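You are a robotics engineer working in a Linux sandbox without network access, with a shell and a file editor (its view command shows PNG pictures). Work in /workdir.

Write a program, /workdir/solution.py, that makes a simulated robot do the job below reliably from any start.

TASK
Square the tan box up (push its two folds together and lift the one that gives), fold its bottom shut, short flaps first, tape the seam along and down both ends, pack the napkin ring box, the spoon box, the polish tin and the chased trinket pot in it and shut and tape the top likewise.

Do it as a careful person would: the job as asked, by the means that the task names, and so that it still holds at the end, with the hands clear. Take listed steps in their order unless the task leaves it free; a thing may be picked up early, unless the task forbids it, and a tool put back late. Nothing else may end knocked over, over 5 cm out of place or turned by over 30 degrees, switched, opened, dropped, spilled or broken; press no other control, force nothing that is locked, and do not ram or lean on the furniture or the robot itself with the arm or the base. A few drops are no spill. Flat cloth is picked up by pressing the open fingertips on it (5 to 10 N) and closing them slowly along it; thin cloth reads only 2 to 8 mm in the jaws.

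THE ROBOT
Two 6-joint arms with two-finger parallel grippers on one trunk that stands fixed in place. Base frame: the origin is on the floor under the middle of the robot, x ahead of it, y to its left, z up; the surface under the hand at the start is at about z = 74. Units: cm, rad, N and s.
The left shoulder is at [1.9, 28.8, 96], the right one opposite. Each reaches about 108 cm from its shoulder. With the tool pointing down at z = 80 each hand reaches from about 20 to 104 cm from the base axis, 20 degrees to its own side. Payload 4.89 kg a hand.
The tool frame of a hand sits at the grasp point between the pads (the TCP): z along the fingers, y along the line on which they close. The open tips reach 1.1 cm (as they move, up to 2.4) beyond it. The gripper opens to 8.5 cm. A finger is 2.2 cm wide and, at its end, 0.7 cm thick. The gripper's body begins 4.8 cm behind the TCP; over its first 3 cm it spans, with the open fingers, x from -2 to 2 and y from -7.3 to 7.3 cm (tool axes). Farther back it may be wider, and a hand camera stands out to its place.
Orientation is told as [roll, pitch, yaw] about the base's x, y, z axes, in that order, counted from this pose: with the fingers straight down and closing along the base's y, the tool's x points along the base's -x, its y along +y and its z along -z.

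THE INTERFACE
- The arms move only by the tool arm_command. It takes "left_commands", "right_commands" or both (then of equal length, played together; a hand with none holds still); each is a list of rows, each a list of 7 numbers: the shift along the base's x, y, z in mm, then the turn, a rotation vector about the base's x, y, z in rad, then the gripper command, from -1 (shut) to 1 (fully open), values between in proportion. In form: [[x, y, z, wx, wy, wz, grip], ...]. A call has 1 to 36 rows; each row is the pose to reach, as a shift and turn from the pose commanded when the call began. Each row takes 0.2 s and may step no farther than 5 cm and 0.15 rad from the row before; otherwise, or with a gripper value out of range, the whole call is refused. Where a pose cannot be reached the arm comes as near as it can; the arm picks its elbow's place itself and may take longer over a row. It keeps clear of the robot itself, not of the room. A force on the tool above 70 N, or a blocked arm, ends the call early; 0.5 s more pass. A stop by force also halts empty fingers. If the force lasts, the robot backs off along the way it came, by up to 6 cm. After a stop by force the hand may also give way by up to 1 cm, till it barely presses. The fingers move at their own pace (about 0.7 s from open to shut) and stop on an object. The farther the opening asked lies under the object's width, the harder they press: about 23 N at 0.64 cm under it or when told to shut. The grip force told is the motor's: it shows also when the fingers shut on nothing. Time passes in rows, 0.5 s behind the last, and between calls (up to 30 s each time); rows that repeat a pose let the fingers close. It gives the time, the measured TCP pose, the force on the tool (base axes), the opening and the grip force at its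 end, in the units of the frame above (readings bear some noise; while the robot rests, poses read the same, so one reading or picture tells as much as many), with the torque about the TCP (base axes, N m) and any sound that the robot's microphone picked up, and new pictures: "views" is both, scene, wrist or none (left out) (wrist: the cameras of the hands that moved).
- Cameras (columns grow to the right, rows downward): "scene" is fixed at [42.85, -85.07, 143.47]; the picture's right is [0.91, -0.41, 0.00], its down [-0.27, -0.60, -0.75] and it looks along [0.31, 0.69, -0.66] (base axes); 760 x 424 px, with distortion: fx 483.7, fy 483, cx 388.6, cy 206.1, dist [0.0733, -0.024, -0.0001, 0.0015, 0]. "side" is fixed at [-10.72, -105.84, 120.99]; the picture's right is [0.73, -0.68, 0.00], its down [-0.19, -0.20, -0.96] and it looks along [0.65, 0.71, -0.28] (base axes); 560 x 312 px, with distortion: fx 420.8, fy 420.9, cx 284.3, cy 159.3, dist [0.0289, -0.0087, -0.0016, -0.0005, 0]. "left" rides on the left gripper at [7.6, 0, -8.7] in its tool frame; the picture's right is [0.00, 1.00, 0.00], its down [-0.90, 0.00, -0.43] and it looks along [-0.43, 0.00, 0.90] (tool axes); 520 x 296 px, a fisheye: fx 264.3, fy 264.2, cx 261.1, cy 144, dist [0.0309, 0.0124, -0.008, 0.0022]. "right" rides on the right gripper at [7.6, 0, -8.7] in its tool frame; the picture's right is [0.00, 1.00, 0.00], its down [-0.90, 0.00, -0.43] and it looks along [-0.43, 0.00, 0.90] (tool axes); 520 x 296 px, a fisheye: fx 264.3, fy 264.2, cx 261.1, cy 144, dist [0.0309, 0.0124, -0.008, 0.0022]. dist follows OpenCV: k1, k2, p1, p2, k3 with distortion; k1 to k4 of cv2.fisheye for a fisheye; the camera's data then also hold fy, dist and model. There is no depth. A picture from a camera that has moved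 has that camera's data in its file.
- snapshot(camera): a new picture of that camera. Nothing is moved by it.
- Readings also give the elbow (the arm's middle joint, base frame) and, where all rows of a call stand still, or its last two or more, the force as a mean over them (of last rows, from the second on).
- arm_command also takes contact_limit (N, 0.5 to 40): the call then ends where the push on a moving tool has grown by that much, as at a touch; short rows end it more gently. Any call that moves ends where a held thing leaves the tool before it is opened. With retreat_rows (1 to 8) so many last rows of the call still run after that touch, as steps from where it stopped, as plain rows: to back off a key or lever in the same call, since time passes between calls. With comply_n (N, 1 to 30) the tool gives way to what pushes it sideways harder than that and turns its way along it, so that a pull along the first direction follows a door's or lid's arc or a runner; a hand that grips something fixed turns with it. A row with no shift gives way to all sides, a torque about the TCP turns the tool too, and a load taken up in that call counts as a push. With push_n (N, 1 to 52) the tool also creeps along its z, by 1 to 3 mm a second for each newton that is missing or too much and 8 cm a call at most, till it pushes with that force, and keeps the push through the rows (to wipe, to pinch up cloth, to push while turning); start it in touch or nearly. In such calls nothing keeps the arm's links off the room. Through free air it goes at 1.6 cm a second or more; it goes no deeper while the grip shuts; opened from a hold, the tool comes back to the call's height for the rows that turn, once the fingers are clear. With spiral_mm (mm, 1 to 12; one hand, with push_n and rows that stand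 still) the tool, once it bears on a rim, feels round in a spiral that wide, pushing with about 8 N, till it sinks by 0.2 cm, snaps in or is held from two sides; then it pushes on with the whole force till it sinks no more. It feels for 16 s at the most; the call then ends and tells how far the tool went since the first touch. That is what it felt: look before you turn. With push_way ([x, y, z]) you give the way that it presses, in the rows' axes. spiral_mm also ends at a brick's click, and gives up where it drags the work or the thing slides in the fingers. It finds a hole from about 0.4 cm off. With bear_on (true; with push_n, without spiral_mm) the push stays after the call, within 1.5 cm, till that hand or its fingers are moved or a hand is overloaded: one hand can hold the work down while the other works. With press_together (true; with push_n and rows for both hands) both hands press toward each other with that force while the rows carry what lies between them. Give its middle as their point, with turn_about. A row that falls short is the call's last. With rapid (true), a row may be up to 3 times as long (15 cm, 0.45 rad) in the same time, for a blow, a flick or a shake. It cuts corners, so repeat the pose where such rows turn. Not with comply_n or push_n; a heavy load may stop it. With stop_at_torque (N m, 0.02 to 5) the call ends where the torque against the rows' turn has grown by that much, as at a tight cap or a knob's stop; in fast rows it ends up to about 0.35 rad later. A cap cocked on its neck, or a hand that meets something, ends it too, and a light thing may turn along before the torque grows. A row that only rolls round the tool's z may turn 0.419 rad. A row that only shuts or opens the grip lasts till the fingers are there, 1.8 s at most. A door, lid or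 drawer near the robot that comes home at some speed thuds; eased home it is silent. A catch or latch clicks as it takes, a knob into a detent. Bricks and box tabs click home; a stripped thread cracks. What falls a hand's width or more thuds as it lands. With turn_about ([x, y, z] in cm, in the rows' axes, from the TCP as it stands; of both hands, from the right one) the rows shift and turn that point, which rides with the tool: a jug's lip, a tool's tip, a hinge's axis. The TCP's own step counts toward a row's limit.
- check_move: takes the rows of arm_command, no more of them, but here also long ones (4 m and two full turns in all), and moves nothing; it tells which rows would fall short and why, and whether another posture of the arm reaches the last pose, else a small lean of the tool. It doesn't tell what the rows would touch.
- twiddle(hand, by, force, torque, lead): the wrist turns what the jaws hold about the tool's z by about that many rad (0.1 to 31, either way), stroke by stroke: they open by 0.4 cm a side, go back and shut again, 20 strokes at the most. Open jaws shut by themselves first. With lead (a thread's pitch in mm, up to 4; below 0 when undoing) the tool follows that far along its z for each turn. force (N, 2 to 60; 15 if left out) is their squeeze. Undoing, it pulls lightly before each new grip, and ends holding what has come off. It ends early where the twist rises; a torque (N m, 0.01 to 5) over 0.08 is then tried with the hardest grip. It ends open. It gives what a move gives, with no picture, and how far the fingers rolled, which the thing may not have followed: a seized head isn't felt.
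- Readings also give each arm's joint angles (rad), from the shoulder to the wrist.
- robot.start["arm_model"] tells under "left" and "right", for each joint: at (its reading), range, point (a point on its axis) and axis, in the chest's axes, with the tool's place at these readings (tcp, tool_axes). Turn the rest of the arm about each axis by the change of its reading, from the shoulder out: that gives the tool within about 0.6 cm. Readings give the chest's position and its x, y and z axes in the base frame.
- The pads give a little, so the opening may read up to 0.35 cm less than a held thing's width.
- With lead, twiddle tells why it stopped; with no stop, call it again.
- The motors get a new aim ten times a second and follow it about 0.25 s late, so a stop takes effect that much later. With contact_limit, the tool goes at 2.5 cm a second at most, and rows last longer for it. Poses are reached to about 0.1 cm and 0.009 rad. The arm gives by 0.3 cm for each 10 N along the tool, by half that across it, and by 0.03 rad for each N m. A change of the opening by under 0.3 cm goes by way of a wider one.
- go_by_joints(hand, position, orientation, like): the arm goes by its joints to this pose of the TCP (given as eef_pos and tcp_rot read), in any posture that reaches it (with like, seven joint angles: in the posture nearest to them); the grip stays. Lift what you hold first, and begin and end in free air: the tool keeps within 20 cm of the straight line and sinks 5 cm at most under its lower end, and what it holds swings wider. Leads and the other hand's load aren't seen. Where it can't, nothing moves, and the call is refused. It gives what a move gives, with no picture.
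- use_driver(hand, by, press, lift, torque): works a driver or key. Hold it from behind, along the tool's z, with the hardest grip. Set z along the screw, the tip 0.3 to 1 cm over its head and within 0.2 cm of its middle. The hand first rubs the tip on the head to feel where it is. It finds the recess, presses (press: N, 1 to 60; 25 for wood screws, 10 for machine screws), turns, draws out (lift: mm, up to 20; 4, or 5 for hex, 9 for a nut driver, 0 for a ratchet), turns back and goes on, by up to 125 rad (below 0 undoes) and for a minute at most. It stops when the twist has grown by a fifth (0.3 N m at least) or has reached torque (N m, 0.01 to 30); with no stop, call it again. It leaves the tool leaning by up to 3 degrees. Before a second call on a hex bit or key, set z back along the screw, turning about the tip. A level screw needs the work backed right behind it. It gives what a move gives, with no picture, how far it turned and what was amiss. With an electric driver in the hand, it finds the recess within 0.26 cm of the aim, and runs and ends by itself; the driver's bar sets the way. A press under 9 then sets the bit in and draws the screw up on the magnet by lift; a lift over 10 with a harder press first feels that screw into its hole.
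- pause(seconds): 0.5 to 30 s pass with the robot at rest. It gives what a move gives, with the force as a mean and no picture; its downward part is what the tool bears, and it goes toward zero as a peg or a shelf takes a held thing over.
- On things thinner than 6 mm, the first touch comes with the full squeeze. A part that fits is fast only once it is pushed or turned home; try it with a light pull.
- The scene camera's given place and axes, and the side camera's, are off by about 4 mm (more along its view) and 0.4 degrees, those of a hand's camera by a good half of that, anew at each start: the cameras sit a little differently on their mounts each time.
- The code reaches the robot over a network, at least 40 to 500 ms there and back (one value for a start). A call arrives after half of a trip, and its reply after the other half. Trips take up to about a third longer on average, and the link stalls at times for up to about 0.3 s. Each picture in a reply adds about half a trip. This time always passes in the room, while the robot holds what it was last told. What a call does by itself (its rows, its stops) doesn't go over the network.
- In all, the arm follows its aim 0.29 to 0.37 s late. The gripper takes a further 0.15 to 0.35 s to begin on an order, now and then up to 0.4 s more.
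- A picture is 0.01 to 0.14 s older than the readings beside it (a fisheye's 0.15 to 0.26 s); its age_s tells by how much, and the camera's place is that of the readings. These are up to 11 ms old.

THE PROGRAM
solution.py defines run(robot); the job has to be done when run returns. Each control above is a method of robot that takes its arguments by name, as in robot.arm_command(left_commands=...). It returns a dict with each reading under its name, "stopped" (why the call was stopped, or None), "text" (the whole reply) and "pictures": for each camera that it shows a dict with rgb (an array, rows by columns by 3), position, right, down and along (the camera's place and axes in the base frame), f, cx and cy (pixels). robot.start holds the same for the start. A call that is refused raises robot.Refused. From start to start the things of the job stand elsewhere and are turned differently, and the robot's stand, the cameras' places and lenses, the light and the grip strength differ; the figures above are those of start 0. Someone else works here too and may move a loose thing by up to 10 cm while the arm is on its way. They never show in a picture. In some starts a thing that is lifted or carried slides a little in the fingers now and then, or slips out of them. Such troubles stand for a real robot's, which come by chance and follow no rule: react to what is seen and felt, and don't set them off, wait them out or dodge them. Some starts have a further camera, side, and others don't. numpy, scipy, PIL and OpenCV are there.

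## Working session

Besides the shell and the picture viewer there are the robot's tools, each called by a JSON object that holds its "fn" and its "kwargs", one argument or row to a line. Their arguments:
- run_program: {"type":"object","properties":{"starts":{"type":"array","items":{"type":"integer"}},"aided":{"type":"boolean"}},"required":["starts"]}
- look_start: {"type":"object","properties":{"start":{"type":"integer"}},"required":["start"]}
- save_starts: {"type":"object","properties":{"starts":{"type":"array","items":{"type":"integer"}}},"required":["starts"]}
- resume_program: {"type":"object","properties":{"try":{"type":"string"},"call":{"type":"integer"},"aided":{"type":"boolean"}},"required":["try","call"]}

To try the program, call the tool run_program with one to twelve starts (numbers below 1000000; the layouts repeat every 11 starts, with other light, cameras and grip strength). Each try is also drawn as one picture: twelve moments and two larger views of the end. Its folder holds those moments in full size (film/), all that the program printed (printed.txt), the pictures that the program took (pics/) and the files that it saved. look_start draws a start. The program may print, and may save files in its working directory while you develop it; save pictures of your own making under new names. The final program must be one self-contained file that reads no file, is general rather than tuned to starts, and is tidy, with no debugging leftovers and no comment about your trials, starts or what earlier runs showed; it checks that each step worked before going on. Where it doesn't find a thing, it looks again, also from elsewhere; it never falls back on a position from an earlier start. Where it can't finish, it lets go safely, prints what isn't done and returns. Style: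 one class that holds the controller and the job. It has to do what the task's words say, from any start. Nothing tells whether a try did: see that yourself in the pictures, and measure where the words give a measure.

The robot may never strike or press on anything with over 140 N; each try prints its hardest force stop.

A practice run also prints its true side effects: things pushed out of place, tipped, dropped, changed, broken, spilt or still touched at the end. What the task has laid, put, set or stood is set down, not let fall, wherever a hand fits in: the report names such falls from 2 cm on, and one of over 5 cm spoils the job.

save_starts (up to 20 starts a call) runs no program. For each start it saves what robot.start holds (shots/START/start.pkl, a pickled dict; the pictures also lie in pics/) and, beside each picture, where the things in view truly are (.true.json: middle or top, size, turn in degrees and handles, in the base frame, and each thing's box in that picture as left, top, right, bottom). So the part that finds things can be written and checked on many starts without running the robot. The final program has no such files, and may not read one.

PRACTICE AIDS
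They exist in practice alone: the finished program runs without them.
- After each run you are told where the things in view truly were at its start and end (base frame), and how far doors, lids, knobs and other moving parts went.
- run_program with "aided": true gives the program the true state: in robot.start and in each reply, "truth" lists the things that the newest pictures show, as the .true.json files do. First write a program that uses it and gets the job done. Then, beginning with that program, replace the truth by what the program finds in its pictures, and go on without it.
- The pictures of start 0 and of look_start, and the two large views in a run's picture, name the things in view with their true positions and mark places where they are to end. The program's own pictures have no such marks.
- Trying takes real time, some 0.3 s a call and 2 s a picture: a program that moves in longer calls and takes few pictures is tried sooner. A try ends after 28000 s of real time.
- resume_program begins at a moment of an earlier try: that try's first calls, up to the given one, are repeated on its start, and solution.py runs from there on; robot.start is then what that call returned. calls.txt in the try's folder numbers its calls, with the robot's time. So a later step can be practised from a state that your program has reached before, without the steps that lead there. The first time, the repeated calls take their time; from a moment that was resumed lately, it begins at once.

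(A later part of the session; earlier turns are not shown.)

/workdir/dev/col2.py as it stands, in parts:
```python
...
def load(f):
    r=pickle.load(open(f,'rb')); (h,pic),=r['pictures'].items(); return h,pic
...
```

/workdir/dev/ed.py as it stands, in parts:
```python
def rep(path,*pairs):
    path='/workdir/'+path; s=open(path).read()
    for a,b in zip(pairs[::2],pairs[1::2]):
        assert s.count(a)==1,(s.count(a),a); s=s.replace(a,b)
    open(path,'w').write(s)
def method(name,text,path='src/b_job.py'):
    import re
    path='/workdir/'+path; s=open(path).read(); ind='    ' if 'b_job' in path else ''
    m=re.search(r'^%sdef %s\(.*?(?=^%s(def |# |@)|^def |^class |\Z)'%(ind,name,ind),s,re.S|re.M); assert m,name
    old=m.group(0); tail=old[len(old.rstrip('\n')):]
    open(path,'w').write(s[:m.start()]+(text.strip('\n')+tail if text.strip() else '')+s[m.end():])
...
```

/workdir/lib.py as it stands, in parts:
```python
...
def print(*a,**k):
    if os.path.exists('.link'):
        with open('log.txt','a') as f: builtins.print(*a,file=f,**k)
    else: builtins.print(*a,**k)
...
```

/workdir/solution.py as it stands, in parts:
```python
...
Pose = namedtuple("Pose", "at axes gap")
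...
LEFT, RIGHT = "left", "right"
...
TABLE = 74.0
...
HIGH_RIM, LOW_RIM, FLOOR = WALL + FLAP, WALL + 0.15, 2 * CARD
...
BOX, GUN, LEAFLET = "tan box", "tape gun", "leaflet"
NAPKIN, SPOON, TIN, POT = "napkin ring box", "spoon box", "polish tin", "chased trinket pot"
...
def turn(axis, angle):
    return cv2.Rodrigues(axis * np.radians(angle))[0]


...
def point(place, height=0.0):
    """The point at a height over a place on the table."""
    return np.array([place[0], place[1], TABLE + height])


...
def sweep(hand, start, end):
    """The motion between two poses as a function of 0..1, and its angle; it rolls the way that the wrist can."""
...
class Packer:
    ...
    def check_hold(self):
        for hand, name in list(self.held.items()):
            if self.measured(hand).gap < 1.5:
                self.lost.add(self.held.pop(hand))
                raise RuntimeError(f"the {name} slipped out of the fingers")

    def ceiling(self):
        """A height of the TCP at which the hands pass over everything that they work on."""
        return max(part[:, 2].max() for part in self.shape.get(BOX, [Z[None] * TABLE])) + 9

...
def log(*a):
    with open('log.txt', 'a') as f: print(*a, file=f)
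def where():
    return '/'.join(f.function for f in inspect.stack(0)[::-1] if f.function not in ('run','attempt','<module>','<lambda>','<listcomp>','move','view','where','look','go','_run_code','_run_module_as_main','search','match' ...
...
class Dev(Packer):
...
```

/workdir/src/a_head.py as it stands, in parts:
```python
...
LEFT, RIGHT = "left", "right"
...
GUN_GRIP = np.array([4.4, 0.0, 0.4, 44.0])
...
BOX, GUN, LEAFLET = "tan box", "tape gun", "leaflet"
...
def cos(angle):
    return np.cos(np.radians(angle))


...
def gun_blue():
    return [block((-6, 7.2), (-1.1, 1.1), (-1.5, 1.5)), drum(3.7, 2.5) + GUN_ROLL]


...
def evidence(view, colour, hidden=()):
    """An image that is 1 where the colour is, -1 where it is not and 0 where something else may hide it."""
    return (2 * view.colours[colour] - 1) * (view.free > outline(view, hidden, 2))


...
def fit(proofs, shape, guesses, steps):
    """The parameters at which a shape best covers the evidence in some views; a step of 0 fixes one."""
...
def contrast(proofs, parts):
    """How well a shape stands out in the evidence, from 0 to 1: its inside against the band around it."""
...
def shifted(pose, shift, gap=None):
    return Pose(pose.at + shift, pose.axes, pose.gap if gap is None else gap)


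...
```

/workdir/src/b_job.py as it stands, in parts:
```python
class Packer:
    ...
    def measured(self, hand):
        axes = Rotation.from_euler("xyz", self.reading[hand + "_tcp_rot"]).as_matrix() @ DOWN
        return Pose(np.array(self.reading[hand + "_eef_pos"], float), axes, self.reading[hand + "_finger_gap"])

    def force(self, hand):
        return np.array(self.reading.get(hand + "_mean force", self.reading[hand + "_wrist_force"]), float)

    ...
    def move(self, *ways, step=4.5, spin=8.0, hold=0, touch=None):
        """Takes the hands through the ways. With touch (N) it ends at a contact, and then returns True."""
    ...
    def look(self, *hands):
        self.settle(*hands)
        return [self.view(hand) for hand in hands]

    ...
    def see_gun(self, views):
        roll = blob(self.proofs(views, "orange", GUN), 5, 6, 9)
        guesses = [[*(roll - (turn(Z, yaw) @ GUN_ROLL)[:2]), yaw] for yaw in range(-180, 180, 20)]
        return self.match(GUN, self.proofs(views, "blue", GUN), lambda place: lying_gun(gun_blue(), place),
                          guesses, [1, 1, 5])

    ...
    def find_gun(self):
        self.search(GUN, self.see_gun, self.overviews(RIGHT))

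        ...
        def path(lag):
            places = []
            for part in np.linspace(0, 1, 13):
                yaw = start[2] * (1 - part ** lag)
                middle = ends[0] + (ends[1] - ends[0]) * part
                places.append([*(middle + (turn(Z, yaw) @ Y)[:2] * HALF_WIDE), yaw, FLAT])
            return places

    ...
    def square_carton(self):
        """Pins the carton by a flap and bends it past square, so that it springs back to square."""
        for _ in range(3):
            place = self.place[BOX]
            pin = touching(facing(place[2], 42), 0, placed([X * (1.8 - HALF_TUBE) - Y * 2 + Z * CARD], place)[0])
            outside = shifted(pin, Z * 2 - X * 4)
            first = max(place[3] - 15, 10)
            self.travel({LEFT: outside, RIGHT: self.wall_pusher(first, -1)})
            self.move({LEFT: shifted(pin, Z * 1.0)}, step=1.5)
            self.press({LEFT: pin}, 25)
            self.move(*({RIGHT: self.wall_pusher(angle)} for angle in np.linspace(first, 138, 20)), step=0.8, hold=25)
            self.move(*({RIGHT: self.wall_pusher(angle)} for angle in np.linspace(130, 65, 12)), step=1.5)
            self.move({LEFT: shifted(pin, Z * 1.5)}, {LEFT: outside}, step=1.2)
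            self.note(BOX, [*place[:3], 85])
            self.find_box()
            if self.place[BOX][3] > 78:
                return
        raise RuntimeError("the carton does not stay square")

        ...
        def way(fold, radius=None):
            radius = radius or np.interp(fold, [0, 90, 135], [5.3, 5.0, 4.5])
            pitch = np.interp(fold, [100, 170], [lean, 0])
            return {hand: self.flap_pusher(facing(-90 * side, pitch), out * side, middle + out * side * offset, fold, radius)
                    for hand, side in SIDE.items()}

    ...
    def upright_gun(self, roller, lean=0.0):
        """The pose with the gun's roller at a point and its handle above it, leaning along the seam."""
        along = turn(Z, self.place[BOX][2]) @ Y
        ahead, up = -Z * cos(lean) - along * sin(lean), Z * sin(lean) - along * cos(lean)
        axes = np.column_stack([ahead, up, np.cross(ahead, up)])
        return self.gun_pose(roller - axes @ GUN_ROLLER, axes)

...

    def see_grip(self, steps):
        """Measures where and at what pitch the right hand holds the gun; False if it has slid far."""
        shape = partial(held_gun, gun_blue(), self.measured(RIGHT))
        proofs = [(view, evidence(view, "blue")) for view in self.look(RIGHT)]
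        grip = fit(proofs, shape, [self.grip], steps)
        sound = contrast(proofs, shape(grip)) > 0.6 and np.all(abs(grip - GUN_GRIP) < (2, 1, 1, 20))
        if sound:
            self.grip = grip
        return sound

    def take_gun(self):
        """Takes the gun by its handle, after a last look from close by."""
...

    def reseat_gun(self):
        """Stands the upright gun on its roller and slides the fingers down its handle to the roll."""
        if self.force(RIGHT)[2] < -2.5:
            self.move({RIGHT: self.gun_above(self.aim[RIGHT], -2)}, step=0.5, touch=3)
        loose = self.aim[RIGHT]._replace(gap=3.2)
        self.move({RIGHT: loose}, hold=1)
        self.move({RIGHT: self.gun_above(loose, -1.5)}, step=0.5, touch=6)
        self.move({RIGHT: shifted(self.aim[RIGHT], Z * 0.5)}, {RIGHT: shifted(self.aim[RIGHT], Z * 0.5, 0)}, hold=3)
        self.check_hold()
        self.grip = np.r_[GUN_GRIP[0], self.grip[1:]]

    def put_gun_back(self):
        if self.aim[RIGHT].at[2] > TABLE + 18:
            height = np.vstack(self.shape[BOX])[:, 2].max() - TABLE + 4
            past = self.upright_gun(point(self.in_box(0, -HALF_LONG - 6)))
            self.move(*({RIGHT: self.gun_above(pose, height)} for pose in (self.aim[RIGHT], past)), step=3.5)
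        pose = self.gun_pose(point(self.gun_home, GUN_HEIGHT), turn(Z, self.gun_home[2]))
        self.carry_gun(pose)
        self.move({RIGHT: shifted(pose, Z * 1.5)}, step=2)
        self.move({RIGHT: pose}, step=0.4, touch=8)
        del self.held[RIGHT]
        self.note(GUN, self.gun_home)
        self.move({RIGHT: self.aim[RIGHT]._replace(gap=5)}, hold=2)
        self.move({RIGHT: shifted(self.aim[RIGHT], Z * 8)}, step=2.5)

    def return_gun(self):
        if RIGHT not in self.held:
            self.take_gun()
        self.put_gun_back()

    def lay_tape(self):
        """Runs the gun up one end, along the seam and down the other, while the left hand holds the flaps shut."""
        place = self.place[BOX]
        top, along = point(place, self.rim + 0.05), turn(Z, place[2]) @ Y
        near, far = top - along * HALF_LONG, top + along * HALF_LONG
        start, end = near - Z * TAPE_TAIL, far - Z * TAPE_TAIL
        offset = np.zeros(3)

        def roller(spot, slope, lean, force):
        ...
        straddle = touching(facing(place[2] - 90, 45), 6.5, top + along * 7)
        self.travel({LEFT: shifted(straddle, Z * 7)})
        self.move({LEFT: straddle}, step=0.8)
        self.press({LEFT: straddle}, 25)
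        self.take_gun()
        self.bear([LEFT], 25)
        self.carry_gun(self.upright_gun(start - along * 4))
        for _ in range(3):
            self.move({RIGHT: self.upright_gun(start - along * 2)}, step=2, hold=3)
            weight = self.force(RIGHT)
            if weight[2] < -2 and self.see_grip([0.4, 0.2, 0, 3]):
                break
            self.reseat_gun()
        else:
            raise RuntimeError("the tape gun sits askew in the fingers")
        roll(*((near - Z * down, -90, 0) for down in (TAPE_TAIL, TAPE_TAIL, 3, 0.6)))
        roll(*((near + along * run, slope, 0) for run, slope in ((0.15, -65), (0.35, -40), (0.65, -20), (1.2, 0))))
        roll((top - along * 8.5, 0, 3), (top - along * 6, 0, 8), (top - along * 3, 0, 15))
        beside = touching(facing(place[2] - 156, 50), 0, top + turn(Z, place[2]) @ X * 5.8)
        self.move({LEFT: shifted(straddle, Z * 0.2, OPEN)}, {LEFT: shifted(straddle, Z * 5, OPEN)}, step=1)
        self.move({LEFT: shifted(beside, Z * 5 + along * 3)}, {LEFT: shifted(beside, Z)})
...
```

View /tmp/t.png

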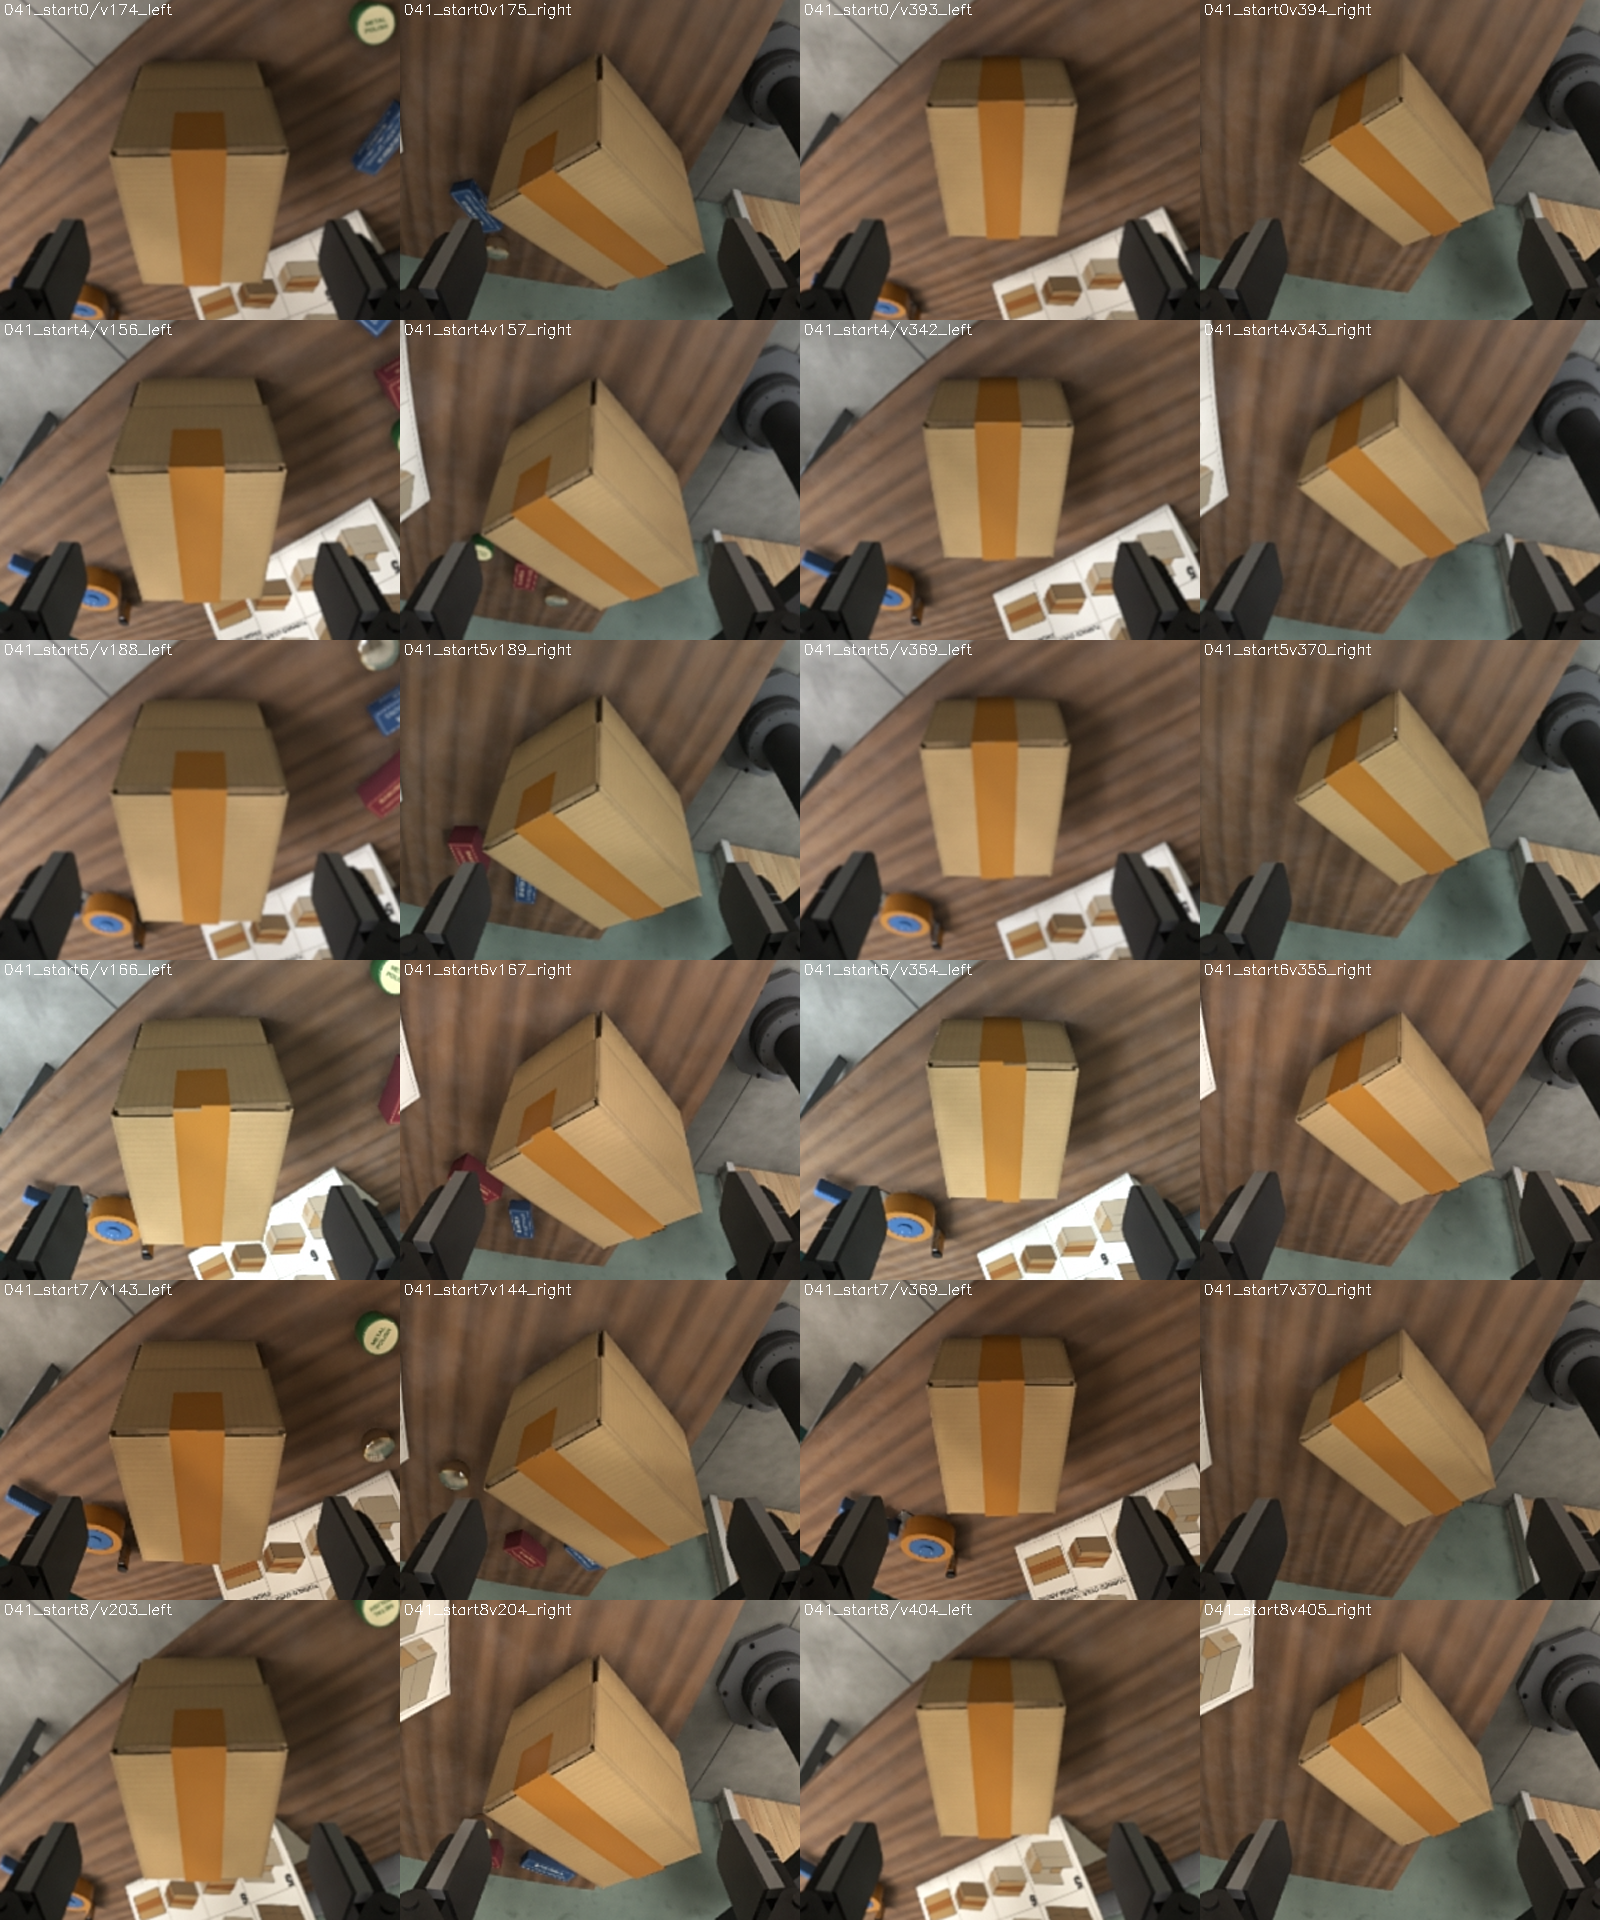

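```bash
cd /workdir && sed -n '/=== step 20/,$p' runs/041_start7/log.txt | cut -c1-190 | tail -48; echo; tail -16 runs/041_start8/log.txt | cut -c1-190; python3 - <<'E'
import pickle,glob
for r in (7,8,0,4,5,6):
  for f in sorted(glob.glob(f'/workdir/runs/041_start{r}/v*.pkl')):
    p=pickle.load(open(f,'rb'))
    if 'check_tape' in p['where'] or 'survey' in p['where'] or 'tape/find_box' in p['where'] or 'take_gun' in p['where']:
      for t in p['r'].get('truth') or []:
        if 'gun' in t['name']: print(r,f[-14:],p['where'],t['centre'],t['yaw'],t['tilt'])
E
```

```text
318 [835] tape/lay_tape/take_gun/travel r [ 74.2 -46.   87.7] F[0 0 0] g7.0
   SEE tape gun [ 69.83 -46.99   9.23] c=0.97 TRUE [69.7, -46.8, 76.9] 10.0 0
320 [838] tape/lay_tape/take_gun r [ 74.1 -46.3  81.8] F[0 0 0] g4.5
321 [840] tape/lay_tape/take_gun r [ 74.1 -46.3  77.4] F[-1  0  0] g4.5
322 [843] tape/lay_tape/take_gun r [ 74.1 -46.3  77.3] F[0 0 0] g2.2
   GRIP [ 4.4   0.14  0.15 44.  ] [ 0.01 -0.03 -0.03] [ 9.32  1.79 -0.01] True
325 [853] tape/lay_tape/carry_gun r [ 87.  -21.5  99.2] F[ 1  1 -4] g2.2
326 [855] tape/lay_tape r [ 85.5 -20.4  98.9] F[ 0  0 -4] g2.2
   GRIP [ 4.11  0.28  0.15 48.23] [-0.16 -0.    0.14] [9.16 1.72 0.01] True
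328 [858] tape/lay_tape/roll r [ 84.2 -19.2  99.6] F[ 6 -4 -4] g2.2 heard: rip
329 [859] tape/lay_tape/roll r [ 84.4 -19.2  99.5] F[ 5 -3 -4] g2.2
330 [862] tape/lay_tape/roll r [ 84.4 -19.2 102.1] F[ 5 -4 -5] g2.2 heard: rip
331 [864] tape/lay_tape/roll r [ 84.4 -19.2 104.5] F[ 5 -4 -4] g2.2 heard: rip
332 [866] tape/lay_tape/roll r [ 84.3 -19.2 105.5] F[ 1 -1 -3] g2.2 heard: rip
333 [867] tape/lay_tape/roll r [ 84.1 -19.  105.8] F[ 1  0 -3] g2.2
334 [869] tape/lay_tape/roll r [ 83.9 -19.  105.8] F[ 2 -1  1] g2.2
335 [870] tape/lay_tape/roll r [ 83.7 -18.7 105.9] F[ 1 -1  1] g2.2
336 [872] tape/lay_tape/roll r [ 83.4 -18.4 105.9] F[0 0 3] g2.2
337 [874] tape/lay_tape/roll r [ 81.4 -16.9 106. ] F[1 0 3] g2.2 heard: rip
338 [877] tape/lay_tape/roll r [ 78.  -14.  106.1] F[ 1 -1  5] g2.2 heard: rip
339 [880] tape/lay_tape/roll r [ 73.6 -10.6 106. ] F[0 0 6] g2.2 heard: rip, rip
340 [883] tape/lay_tape l [66.5 -4.4 92.4] F[0 0 0] g8.5
341 [886] tape/lay_tape l [77.1 -3.4 89.1] F[ 0 -1  0] g0.0
342 [888] tape/lay_tape/press l [77.1 -3.2 87.8] F[-2  0 10] g0.0
343 [890] tape/lay_tape/press/bear l [77.1 -3.2 87.8] F[-4  1 20] g0.0
344 [891] tape/lay_tape/roll r [ 73.6 -10.6 106. ] F[1 0 4] g2.2
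345 [895] tape/lay_tape/roll r [ 68.7  -6.5 105.3] F[ 0 -1  3] g2.2 heard: rip
346 [899] tape/lay_tape/roll r [ 63.   -1.8 103.9] F[ 0 -1  6] g2.2 heard: rip, rip, rip
347 [903] tape/lay_tape/roll r [ 57.6   2.5 101.6] F[ 1 -1  5] g2.2 heard: rip
348 [906] tape/lay_tape/roll r [52.9  6.1 98.9] F[1 0 5] g2.2 heard: rip, rip
349 [910] tape/lay_tape r [50.4  8.4 95.5] F[ 0 -1 -4] g2.2
350 [912] tape/lay_tape/roll r [50.8  7.9 95.3] F[-4  4 -4] g2.2 heard: rip
351 [914] tape/lay_tape/roll r [50.8  7.8 93.7] F[-5  4 -4] g2.2 heard: rip
352 [916] tape/lay_tape/roll r [50.8  7.8 91.5] F[-4  3 -4] g2.2 heard: rip
353 [919] tape/lay_tape/roll r [52.8  6.4 94.1] F[-4  3 -5] g2.2
354 [921] tape/lay_tape/roll r [54.7  4.9 96.1] F[-4  4 -4] g2.2
355 [923] tape/lay_tape/roll r [55.9  3.7 97.4] F[-6  5 -4] g2.2 heard: snap
356 [927] tape/lay_tape r [ 62.2  -1.1 108.1] F[ 0  0 -5] g2.2
357 [929] tape/lay_tape l [77.1 -3.2 90.7] F[-1  0  0] g0.0
358 [932] tape/return_gun/put_gun_back r [ 88.8 -22.7 110.1] F[ 0 -1 -4] g2.2
360 [942] tape/return_gun/put_gun_back/carry_gun r [ 74.  -46.   82.2] F[-1  1 -1] g2.2
361 [944] tape/return_gun/put_gun_back r [ 73.9 -46.   78.7] F[ 1 -1  0] g2.2
362 [945] tape/return_gun/put_gun_back r [ 73.9 -46.   78.7] F[1 0 2] g2.2 stopped in row 3 (right hand): the force on the tool changed by as much as was asked; the commanded pose now lies o
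363 [947] tape/return_gun/put_gun_back r [ 74.  -45.9  78.7] F[0 0 0] g5.1
364 [949] tape/return_gun/put_gun_back r [ 74.  -45.9  86.7] F[0 0 0] g5.1
365 [956] tape/find_box/travel l [ 60.1   8.7 117.4] F[0 0 0] g8.5 r [ 60.2 -27.9 117.4] F[0 0 0] g8.5
   SEE tan box [72.96 -9.51 51.16  0.   90.   90.   90.   90.  ] c=0.95 TRUE [73.15 -9.55 79.7 ] 51.0 backT=90.2 frontT=90.3 leftT=90.5 leftW=89.3 rightT=90.3 rightW=89.3
368 [961] tape/check_tape/travel l [ 57.2   3.3 110. ] F[0 0 0] g8.5 r [ 79.5 -31.7 110.2] F[0 0 0] g8.5

386 [920] tape/lay_tape/roll r [52.2  7.4 95.4] F[-5  4 -4] g2.2 heard: rip
387 [922] tape/lay_tape/roll r [52.2  7.4 93.8] F[-5  4 -4] g2.2 heard: rip
388 [923] tape/lay_tape/roll r [52.2  7.3 91.5] F[-5  4 -4] g2.2 heard: rip
389 [926] tape/lay_tape/roll r [54.   5.9 94.2] F[-4  3 -4] g2.2
390 [928] tape/lay_tape/roll r [56.   4.1 96.2] F[-4  4 -4] g2.3 heard: snap
391 [931] tape/lay_tape r [ 63.8  -2.4 108. ] F[ 0  0 -5] g2.2
392 [933] tape/lay_tape l [78.4 -4.6 90.7] F[0 0 0] g0.0
393 [936] tape/return_gun/put_gun_back r [ 89.8 -24.9 110. ] F[ 0  0 -3] g2.2
395 [947] tape/return_gun/put_gun_back/carry_gun r [ 80.8 -69.3  82.6] F[ 0  0 -4] g2.2
396 [948] tape/return_gun/put_gun_back r [ 81.  -69.2  78.7] F[ 0  0 -5] g2.2
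397 [950] tape/return_gun/put_gun_back r [ 80.8 -69.3  77.6] F[ 0  1 -2] g2.2 stopped in row 4 (right hand): the force on the tool changed by as much as was asked; the commanded pose now lie
398 [952] tape/return_gun/put_gun_back r [ 80.8 -69.3  77.6] F[ 0  0 -1] g5.0
399 [954] tape/return_gun/put_gun_back r [ 80.8 -69.2  85.6] F[1 0 0] g5.0
400 [961] tape/find_box/travel l [ 61.2   7.4 117.4] F[0 0 0] g8.4 r [ 61.3 -29.2 117.6] F[0 0 0] g8.5
   SEE tan box [ 74.24 -10.62  51.04   0.    90.    90.    90.    90.  ] c=0.90 TRUE [ 74.15 -10.75  79.7 ] 52.0 backT=90.2 frontT=90.3 leftT=90 leftW=90 rightT=90
403 [965] tape/check_tape/travel l [ 58.6   2.3 109.9] F[0 0 0] g8.4 r [ 80.5 -32.7 109.9] F[0 0 0] g8.5
7 v094_right.pkl tape/lay_tape/take_gun [78.9, -43.6, 76.9] 10.0 0
7 v098_right.pkl tape/lay_tape/take_gun/see_grip/see_grip [78.9, -43.6, 76.9] 10.0 0
7 /v143_left.pkl tape/check_tape [78.7, -43.6, 76.9] 10.0 0
7 v144_right.pkl tape/check_tape [78.7, -43.6, 76.9] 10.0 0
7 v319_right.pkl tape/lay_tape/take_gun [78.7, -43.6, 76.9] 10.0 0
7 v323_right.pkl tape/lay_tape/take_gun/see_grip/see_grip [78.7, -43.7, 76.9] 10.0 0
7 /v369_left.pkl tape/check_tape [84.7, -42.5, 76.9] 9.0 0
7 v370_right.pkl tape/check_tape [84.7, -42.5, 76.9] 9.0 0
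8 v154_right.pkl tape/lay_tape/take_gun [85.5, -67.3, 76.9] 1.0 0
8 v158_right.pkl tape/lay_tape/take_gun/see_grip/see_grip [85.6, -67.4, 76.9] 0.0 0
8 v355_right.pkl tape/lay_tape/take_gun [86.4, -67.4, 76.9] -1.0 0
8 v359_right.pkl tape/lay_tape/take_gun/see_grip/see_grip [86.4, -67.6, 76.9] 0.0 0
0 v125_right.pkl tape/lay_tape/take_gun [89.9, -66.8, 76.9] 21.0 0
0 v129_right.pkl tape/lay_tape/take_gun/see_grip/see_grip [90.0, -67.0, 76.9] 21.0 0
0 v325_right.pkl tape/lay_tape/take_gun [90.2, -67.1, 76.9] 20.0 0
0 v329_right.pkl tape/lay_tape/take_gun/see_grip/see_grip [90.3, -67.1, 76.9] 20.0 0
0 v378_right.pkl tape/return_gun/take_gun [89.3, -69.7, 76.9] 14.0 0
0 v382_right.pkl tape/return_gun/take_gun/see_grip/see_grip [89.4, -69.8, 76.9] 13.0 0
4 v105_right.pkl tape/lay_tape/take_gun [81.8, -51.8, 76.9] 16.0 0
4 v109_right.pkl tape/lay_tape/take_gun/see_grip/see_grip [81.8, -51.5, 76.9] 15.0 0
4 v291_right.pkl tape/lay_tape/take_gun [82.3, -52.6, 76.9] 15.0 0
4 v295_right.pkl tape/lay_tape/take_gun/see_grip/see_grip [82.3, -52.4, 76.9] 13.0 0
4 /v342_left.pkl tape/check_tape [82.2, -52.5, 76.9] 15.0 0
4 v343_right.pkl tape/check_tape [82.2, -52.5, 76.9] 15.0 0
5 v138_right.pkl tape/lay_tape/take_gun [86.5, -51.8, 76.9] 19.0 0
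5 v142_right.pkl tape/lay_tape/take_gun/see_grip/see_grip [86.5, -51.7, 76.9] 19.0 0
5 v322_right.pkl tape/lay_tape/take_gun [86.2, -51.8, 76.9] 19.0 0
5 v326_right.pkl tape/lay_tape/take_gun/see_grip/see_grip [86.2, -51.8, 76.9] 18.0 0
5 /v369_left.pkl tape/check_tape [86.4, -51.7, 76.9] 19.0 0
5 v370_right.pkl tape/check_tape [86.4, -51.7, 76.9] 19.0 0
6 v114_right.pkl tape/lay_tape/take_gun [81.8, -40.9, 76.9] 17.0 0
6 v118_right.pkl tape/lay_tape/take_gun/see_grip/see_grip [81.8, -40.9, 76.9] 17.0 0
6 /v166_left.pkl tape/check_tape [81.4, -41.2, 76.9] 16.0 0
6 v167_right.pkl tape/check_tape [81.4, -41.2, 76.9] 16.0 0
6 v302_right.pkl tape/lay_tape/take_gun [81.4, -41.2, 76.9] 16.0 0
6 v306_right.pkl tape/lay_tape/take_gun/see_grip/see_grip [81.5, -41.2, 76.9] 16.0 0
6 /v354_left.pkl tape/check_tape [81.4, -41.2, 76.9] 16.0 0
6 v355_right.pkl tape/check_tape [81.4, -41.2, 76.9] 16.0 0
```

```bash
cd /workdir && cat > dev/moved.py <<'E'
"""things that moved between looks while the program believed otherwise"""
import sys,glob,pickle,numpy as np
for pat in sys.argv[1:]:
  for d in sorted(glob.glob(f'/workdir/runs/{pat}*')):
    told=set()
    for f in sorted(glob.glob(d+'/v*.pkl')):
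        p=pickle.load(open(f,'rb')); T={t['name']:t for t in p['r'].get('truth') or []}
        for n,pl in p['place'].items():
            t=T.get('blue tape gun' if n=='tape gun' else n)
            if not t or n=='leaflet': continue
            c=np.array(t['handles'][0] if n=='tape gun' else t['centre'])[:2]
            if n=='tan box':
                if p['rim']: e=abs(np.hypot(*(c-pl[:2]))-7.65)
                else:
                    e=np.hypot(*(c-pl[:2])); e=min(e,abs(e-15.2)) if pl[3]<5 else e
            else: e=np.hypot(*(c-pl[:2]))
            key=(n,tuple(np.round(c/2)))
            if e>2.5 and key not in told: told.add(key); print(d[14:],f.split('/')[-1][:4],p['where'][-40:],n,pl[:3].round(1),c,t['yaw'],t['tilt'])
E
python3 dev/moved.py 036 037 038 039 041
```

```text
036_start7 v201 pack/pick chased trinket pot [94.9 10.8  0. ] [87.1  9.1] -149.0 0
037_start7 v279 swivel_box/find_box napkin ring box [ 68.5  -4.3 -90.5] [ 70.1 -12. ] 142.0 0
037_start7 v279 swivel_box/find_box polish tin [75.4  2.8 90.9] [68.5 -2.8] -95.0 0
037_start7 v279 swivel_box/find_box chased trinket pot [ 69.4 -13.1 -89.8] [ 77.4 -16.6] -105.0 0
038_start7 v224 xp spoon box [ 65.2  31.  131.4] [75.8 -8. ] 90.0 22
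039_start0 v150 tape/lay_tape/see_grip/see_grip tape gun [ 81.7 -72.   21. ] [ 86.3 -20.8] 56.0 94
039_start1 v046 draw_carton_in/find_flat_carton tan box [ 83.5 -14.6 -27.4] [74.9 -7.4] -93.0 0
039_start1 v124 tape/lay_tape/see_grip/see_grip tape gun [ 76.8 -60.7   3.1] [ 86.9 -21.6] -83.0 90Traceback (most recent call last):
  File "/workdir/dev/moved.py", line 7, in <module>
    p=pickle.load(open(f,'rb')); T={t['name']:t for t in p['r'].get('truth') or []}
EOFError: Ran out of input
```

```bash
cd /workdir && sed -i "s/        p=pickle.load(open(f,'rb')); T=/        try: p=pickle.load(open(f,'rb'))\n        except Exception: continue\n        T=/; s/if not t or n=='leaflet': continue/if not t or n=='leaflet' or n in p['packed'] or 'see_grip' in p['where'] or (n=='tan box' and 'find_flat' in p['where'] and np.hypot(t['centre'][0]-73,t['centre'][1]+6)<5): continue/" dev/moved.py && python3 dev/moved.py 039 041
```

```text
039_start2 v020 clear_bench/park/pick chased trinket pot [64.9 12.7  0. ] [68.8 16.7] 95.0 0
039_start5 v025 take_stock/find_item spoon box [79.6 11.1 94.2] [79.9 20. ] -86.0 0
041_start0 v012 clear_bench/park/pick chased trinket pot [86.1 13.7  0. ] [87.1 23.5] -31.0 0
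041_start0 v213 take_stock/find_box polish tin [73.4 17.6  0. ] [74.9 12.1] 30.0 0
041_start7 v201 take_stock/find_box chased trinket pot [94.9 10.8  0. ] [97.2  9.6] -149.0 0
041_start7 v252 take_stock/find_box napkin ring box [ 79.   32.4 132.7] [74.8 11.1] -147.0 0
041_start7 v369 tape/check_tape tape gun [ 69.8 -46.7   9.1] [ 75.7 -45.7] 9.0 0
```

```bash
cd /workdir && cat dev/ed.py dev/build.py && cp -r src /workdir/dev/src_041 && python3 - <<'E'
import sys; sys.path.insert(0,'dev')
from ed import *
method('see_grip','''    def see_grip(self, steps):
        """Measures where and at what pitch the right hand holds the gun; False if it has slid far."""
        shape = partial(held_gun, gun_blue(), self.measured(RIGHT))
        proofs = [(view, evidence(view, "blue")) for view in self.look(RIGHT)]
        grip = fit(proofs, shape, [self.grip - (slid, 0, 0, 0) for slid in (0, 3, 6)], steps)
        if contrast(proofs, shape(grip)) < 0.6:
            return False
        self.grip = grip
        return np.all(abs(grip - GUN_GRIP) < (2, 1, 1, 20))
''')
method('reseat_gun','')
method('return_gun','''    def return_gun(self):
        """Lays the gun back where it was found, and anew if it has slid in the fingers on the way."""
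        for _ in range(3):
            if RIGHT not in self.held:
                self.take_gun()
            self.put_gun_back()
            if not self.see_gun(self.look(RIGHT)):
                self.find_gun()
            off = self.place[GUN] - self.gun_home
            if np.hypot(*off[:2]) < 2.5 and cos(off[2]) > cos(10):
                return
        raise RuntimeError("the tape gun is not back in its place")
''')
rep(B,'''        for _ in range(3):
            self.move({RIGHT: self.upright_gun(start - along * 2)}, step=2, hold=3)
            weight = self.force(RIGHT)
            if weight[2] < -2 and self.see_grip([0.4, 0.2, 0, 3]):
                break
            self.reseat_gun()
        else:
            raise RuntimeError("the tape gun sits askew in the fingers")
''','''        self.move({RIGHT: self.upright_gun(start - along * 2)}, step=2, hold=3)
        weight = self.force(RIGHT)
        if not self.see_grip([0.4, 0.2, 0, 3]) or weight[2] > -2:
            raise RuntimeError("the tape gun has slid in the fingers")
''','''shifted(self.aim[RIGHT], Z * 8)}, step=2.5)''','''shifted(self.aim[RIGHT], Z * 10)}, step=2.5, hold=2)''')
E
grep -n -B3 -A22 "def carry_gun" src/b_job.py | head -60
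```

```text
def rep(path,*pairs):
    path='/workdir/'+path; s=open(path).read()
    for a,b in zip(pairs[::2],pairs[1::2]):
        assert s.count(a)==1,(s.count(a),a); s=s.replace(a,b)
    open(path,'w').write(s)
def method(name,text,path='src/b_job.py'):
    import re
    path='/workdir/'+path; s=open(path).read(); ind='    ' if 'b_job' in path else ''
    m=re.search(r'^%sdef %s\(.*?(?=^%s(def |# |@)|^def |^class |\Z)'%(ind,name,ind),s,re.S|re.M); assert m,name
    old=m.group(0); tail=old[len(old.rstrip('\n')):]
    open(path,'w').write(s[:m.start()]+(text.strip('\n')+tail if text.strip() else '')+s[m.end():])
B='src/b_job.py'; A='src/a_head.py'
"""build.py [final] | [stop] | [stop run step]"""
import sys,pickle,glob
a=sys.argv[1:]; s=open('/workdir/src/a_head.py').read()+open('/workdir/src/b_job.py').read()
if a[:1]!=['final']:
    stop=int(a[0]) if a else 99; st=None; first=0
    if len(a)>1:
        first=int(a[2]); st=glob.glob(f'/workdir/runs/{a[1]}*/state{first}.pkl')[0]; print('resume',st,'call',pickle.load(open(st,'rb'))[0])
    s+=open('/workdir/src/c_dev.py').read()+f'STOP,FIRST,STATE={stop},{first},{st!r}\nLOST,CALL={(a[3],int(a[4])) if a[3:] else (None,0)}\n'
open('/workdir/solution.py','w').write(s)
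757-            self.move({RIGHT: pose}, hold=1)
758-        raise RuntimeError("the fingers miss the tape gun")
759-
760:    def carry_gun(self, goal):
761-        """Takes the gun to a pose, close above the table, and turns it over well clear of the box."""
762-        now = self.aim[RIGHT]
763-        aside = self.upright_gun(point(self.bench - Y * 38))
764-        ways = [{RIGHT: self.gun_above(now, 5)}]
765-        for start, end in ((now, aside), (aside, goal)):
766-            between, angle = sweep(RIGHT, start, end)
767-            count = int(max(angle / 7.5, np.linalg.norm((end.at - start.at)[:2]) / 3)) + 2
768-            ways += [{RIGHT: self.gun_above(between(part), 5)} for part in np.linspace(0, 1, count)[1:]]
769-        self.move(*ways, step=3.5, hold=2)
770-        self.check_hold()
771-
772-    def put_gun_back(self):
773-        if self.aim[RIGHT].at[2] > TABLE + 18:
774-            height = np.vstack(self.shape[BOX])[:, 2].max() - TABLE + 4
775-            past = self.upright_gun(point(self.in_box(0, -HALF_LONG - 6)))
776-            self.move(*({RIGHT: self.gun_above(pose, height)} for pose in (self.aim[RIGHT], past)), step=3.5)
777-        pose = self.gun_pose(point(self.gun_home, GUN_HEIGHT), turn(Z, self.gun_home[2]))
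778-        self.carry_gun(pose)
779-        self.move({RIGHT: shifted(pose, Z * 1.5)}, step=2)
780-        self.move({RIGHT: pose}, step=0.4, touch=8)
781-        del self.held[RIGHT]
782-        self.note(GUN, self.gun_home)
```

```bash
cd /workdir && cat > dev/inj.py <<'E'

# ---- emulated troubles (practice only) ----
def claim():
    for i in range(99):
        try: os.mkdir(f'/tmp/inj/{i}'); return i
        except FileExistsError: pass
_travel=Dev.travel; _carry=Dev.carry_gun; _init=Dev.__init__
def init(s,robot):
    _init(s,robot); s.inj=dict(PLAN[claim()%len(PLAN)]); log('!!! PLAN',s.inj)
def travel(s,way,**k):
    name=s.held.get(LEFT)
    if name in s.inj and where().endswith('pack/travel'):
        along,across,tilt=s.inj.pop(name); high=shifted(s.aim[LEFT],Z*(s.ceiling()-s.aim[LEFT].at[2])); end=shifted(way[LEFT],Z*(s.ceiling()-way[LEFT].at[2]))
        f,_=sweep(LEFT,high,end); y=s.place[BOX][1]+along; p=shifted(f((high.at[1]-y)/(high.at[1]-end.at[1]) if along<30 else 0),X*across)
        if tilt: p=Pose(p.at-Z*10,turn(Y,tilt)@p.axes,0)
        s.move({LEFT:high},{LEFT:p},step=3.5); s.move({LEFT:p._replace(gap=7)},hold=3); s.move({LEFT:p},hold=3); log('!!! DROPPED',name); s.check_hold()
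    _travel(s,way,**k)
def carry(s,goal):
    key=('out' if goal.at[2]>TABLE+12 else 'back')+('B' if s.rim==HIGH_RIM else 'T')
    if key in s.inj:
        how=s.inj.pop(key); _carry(s,s.upright_gun(point(s.bench-Y*38))); p=s.aim[RIGHT]
        s.move({RIGHT:p._replace(gap=3 if how=='slide' else 8)},hold=4)
        if how!='slide': s.move({RIGHT:shifted(p,-p.axes[:,2]*9,8)},hold=5); p=s.aim[RIGHT]._replace(gap=0)
        s.move({RIGHT:p},hold=3); log('!!! GUN',how); s.check_hold()
    _carry(s,goal)
Dev.travel,Dev.carry_gun,Dev.__init__=travel,carry,init
E
python3 dev/build.py && cat dev/inj.py >> solution.py && cat >> solution.py <<'E'
PLAN=[{'outB':'slide','backB':'slide','outT':'slide'},
 {'backB':'drop'},{'outB':'drop'},
 {TIN:(12.5,0,0)},{TIN:(9.5,0,0)},{POT:(12,0,0),NAPKIN:(1,0,0)},{POT:(9.5,0,0)},{POT:(5,0,0),SPOON:(3,0,0)},
 {SPOON:(9,0,0)},{SPOON:(14,0,0),NAPKIN:(8,0,0)},{TIN:(99,0,-60),POT:(99,0,-70)},{POT:(-4,0,0),NAPKIN:(13,0,0)}]
E
rm -rf /tmp/inj; mkdir /tmp/inj; chmod 777 /tmp/inj; python3 -m py_compile solution.py
```

```text
(no output)
```

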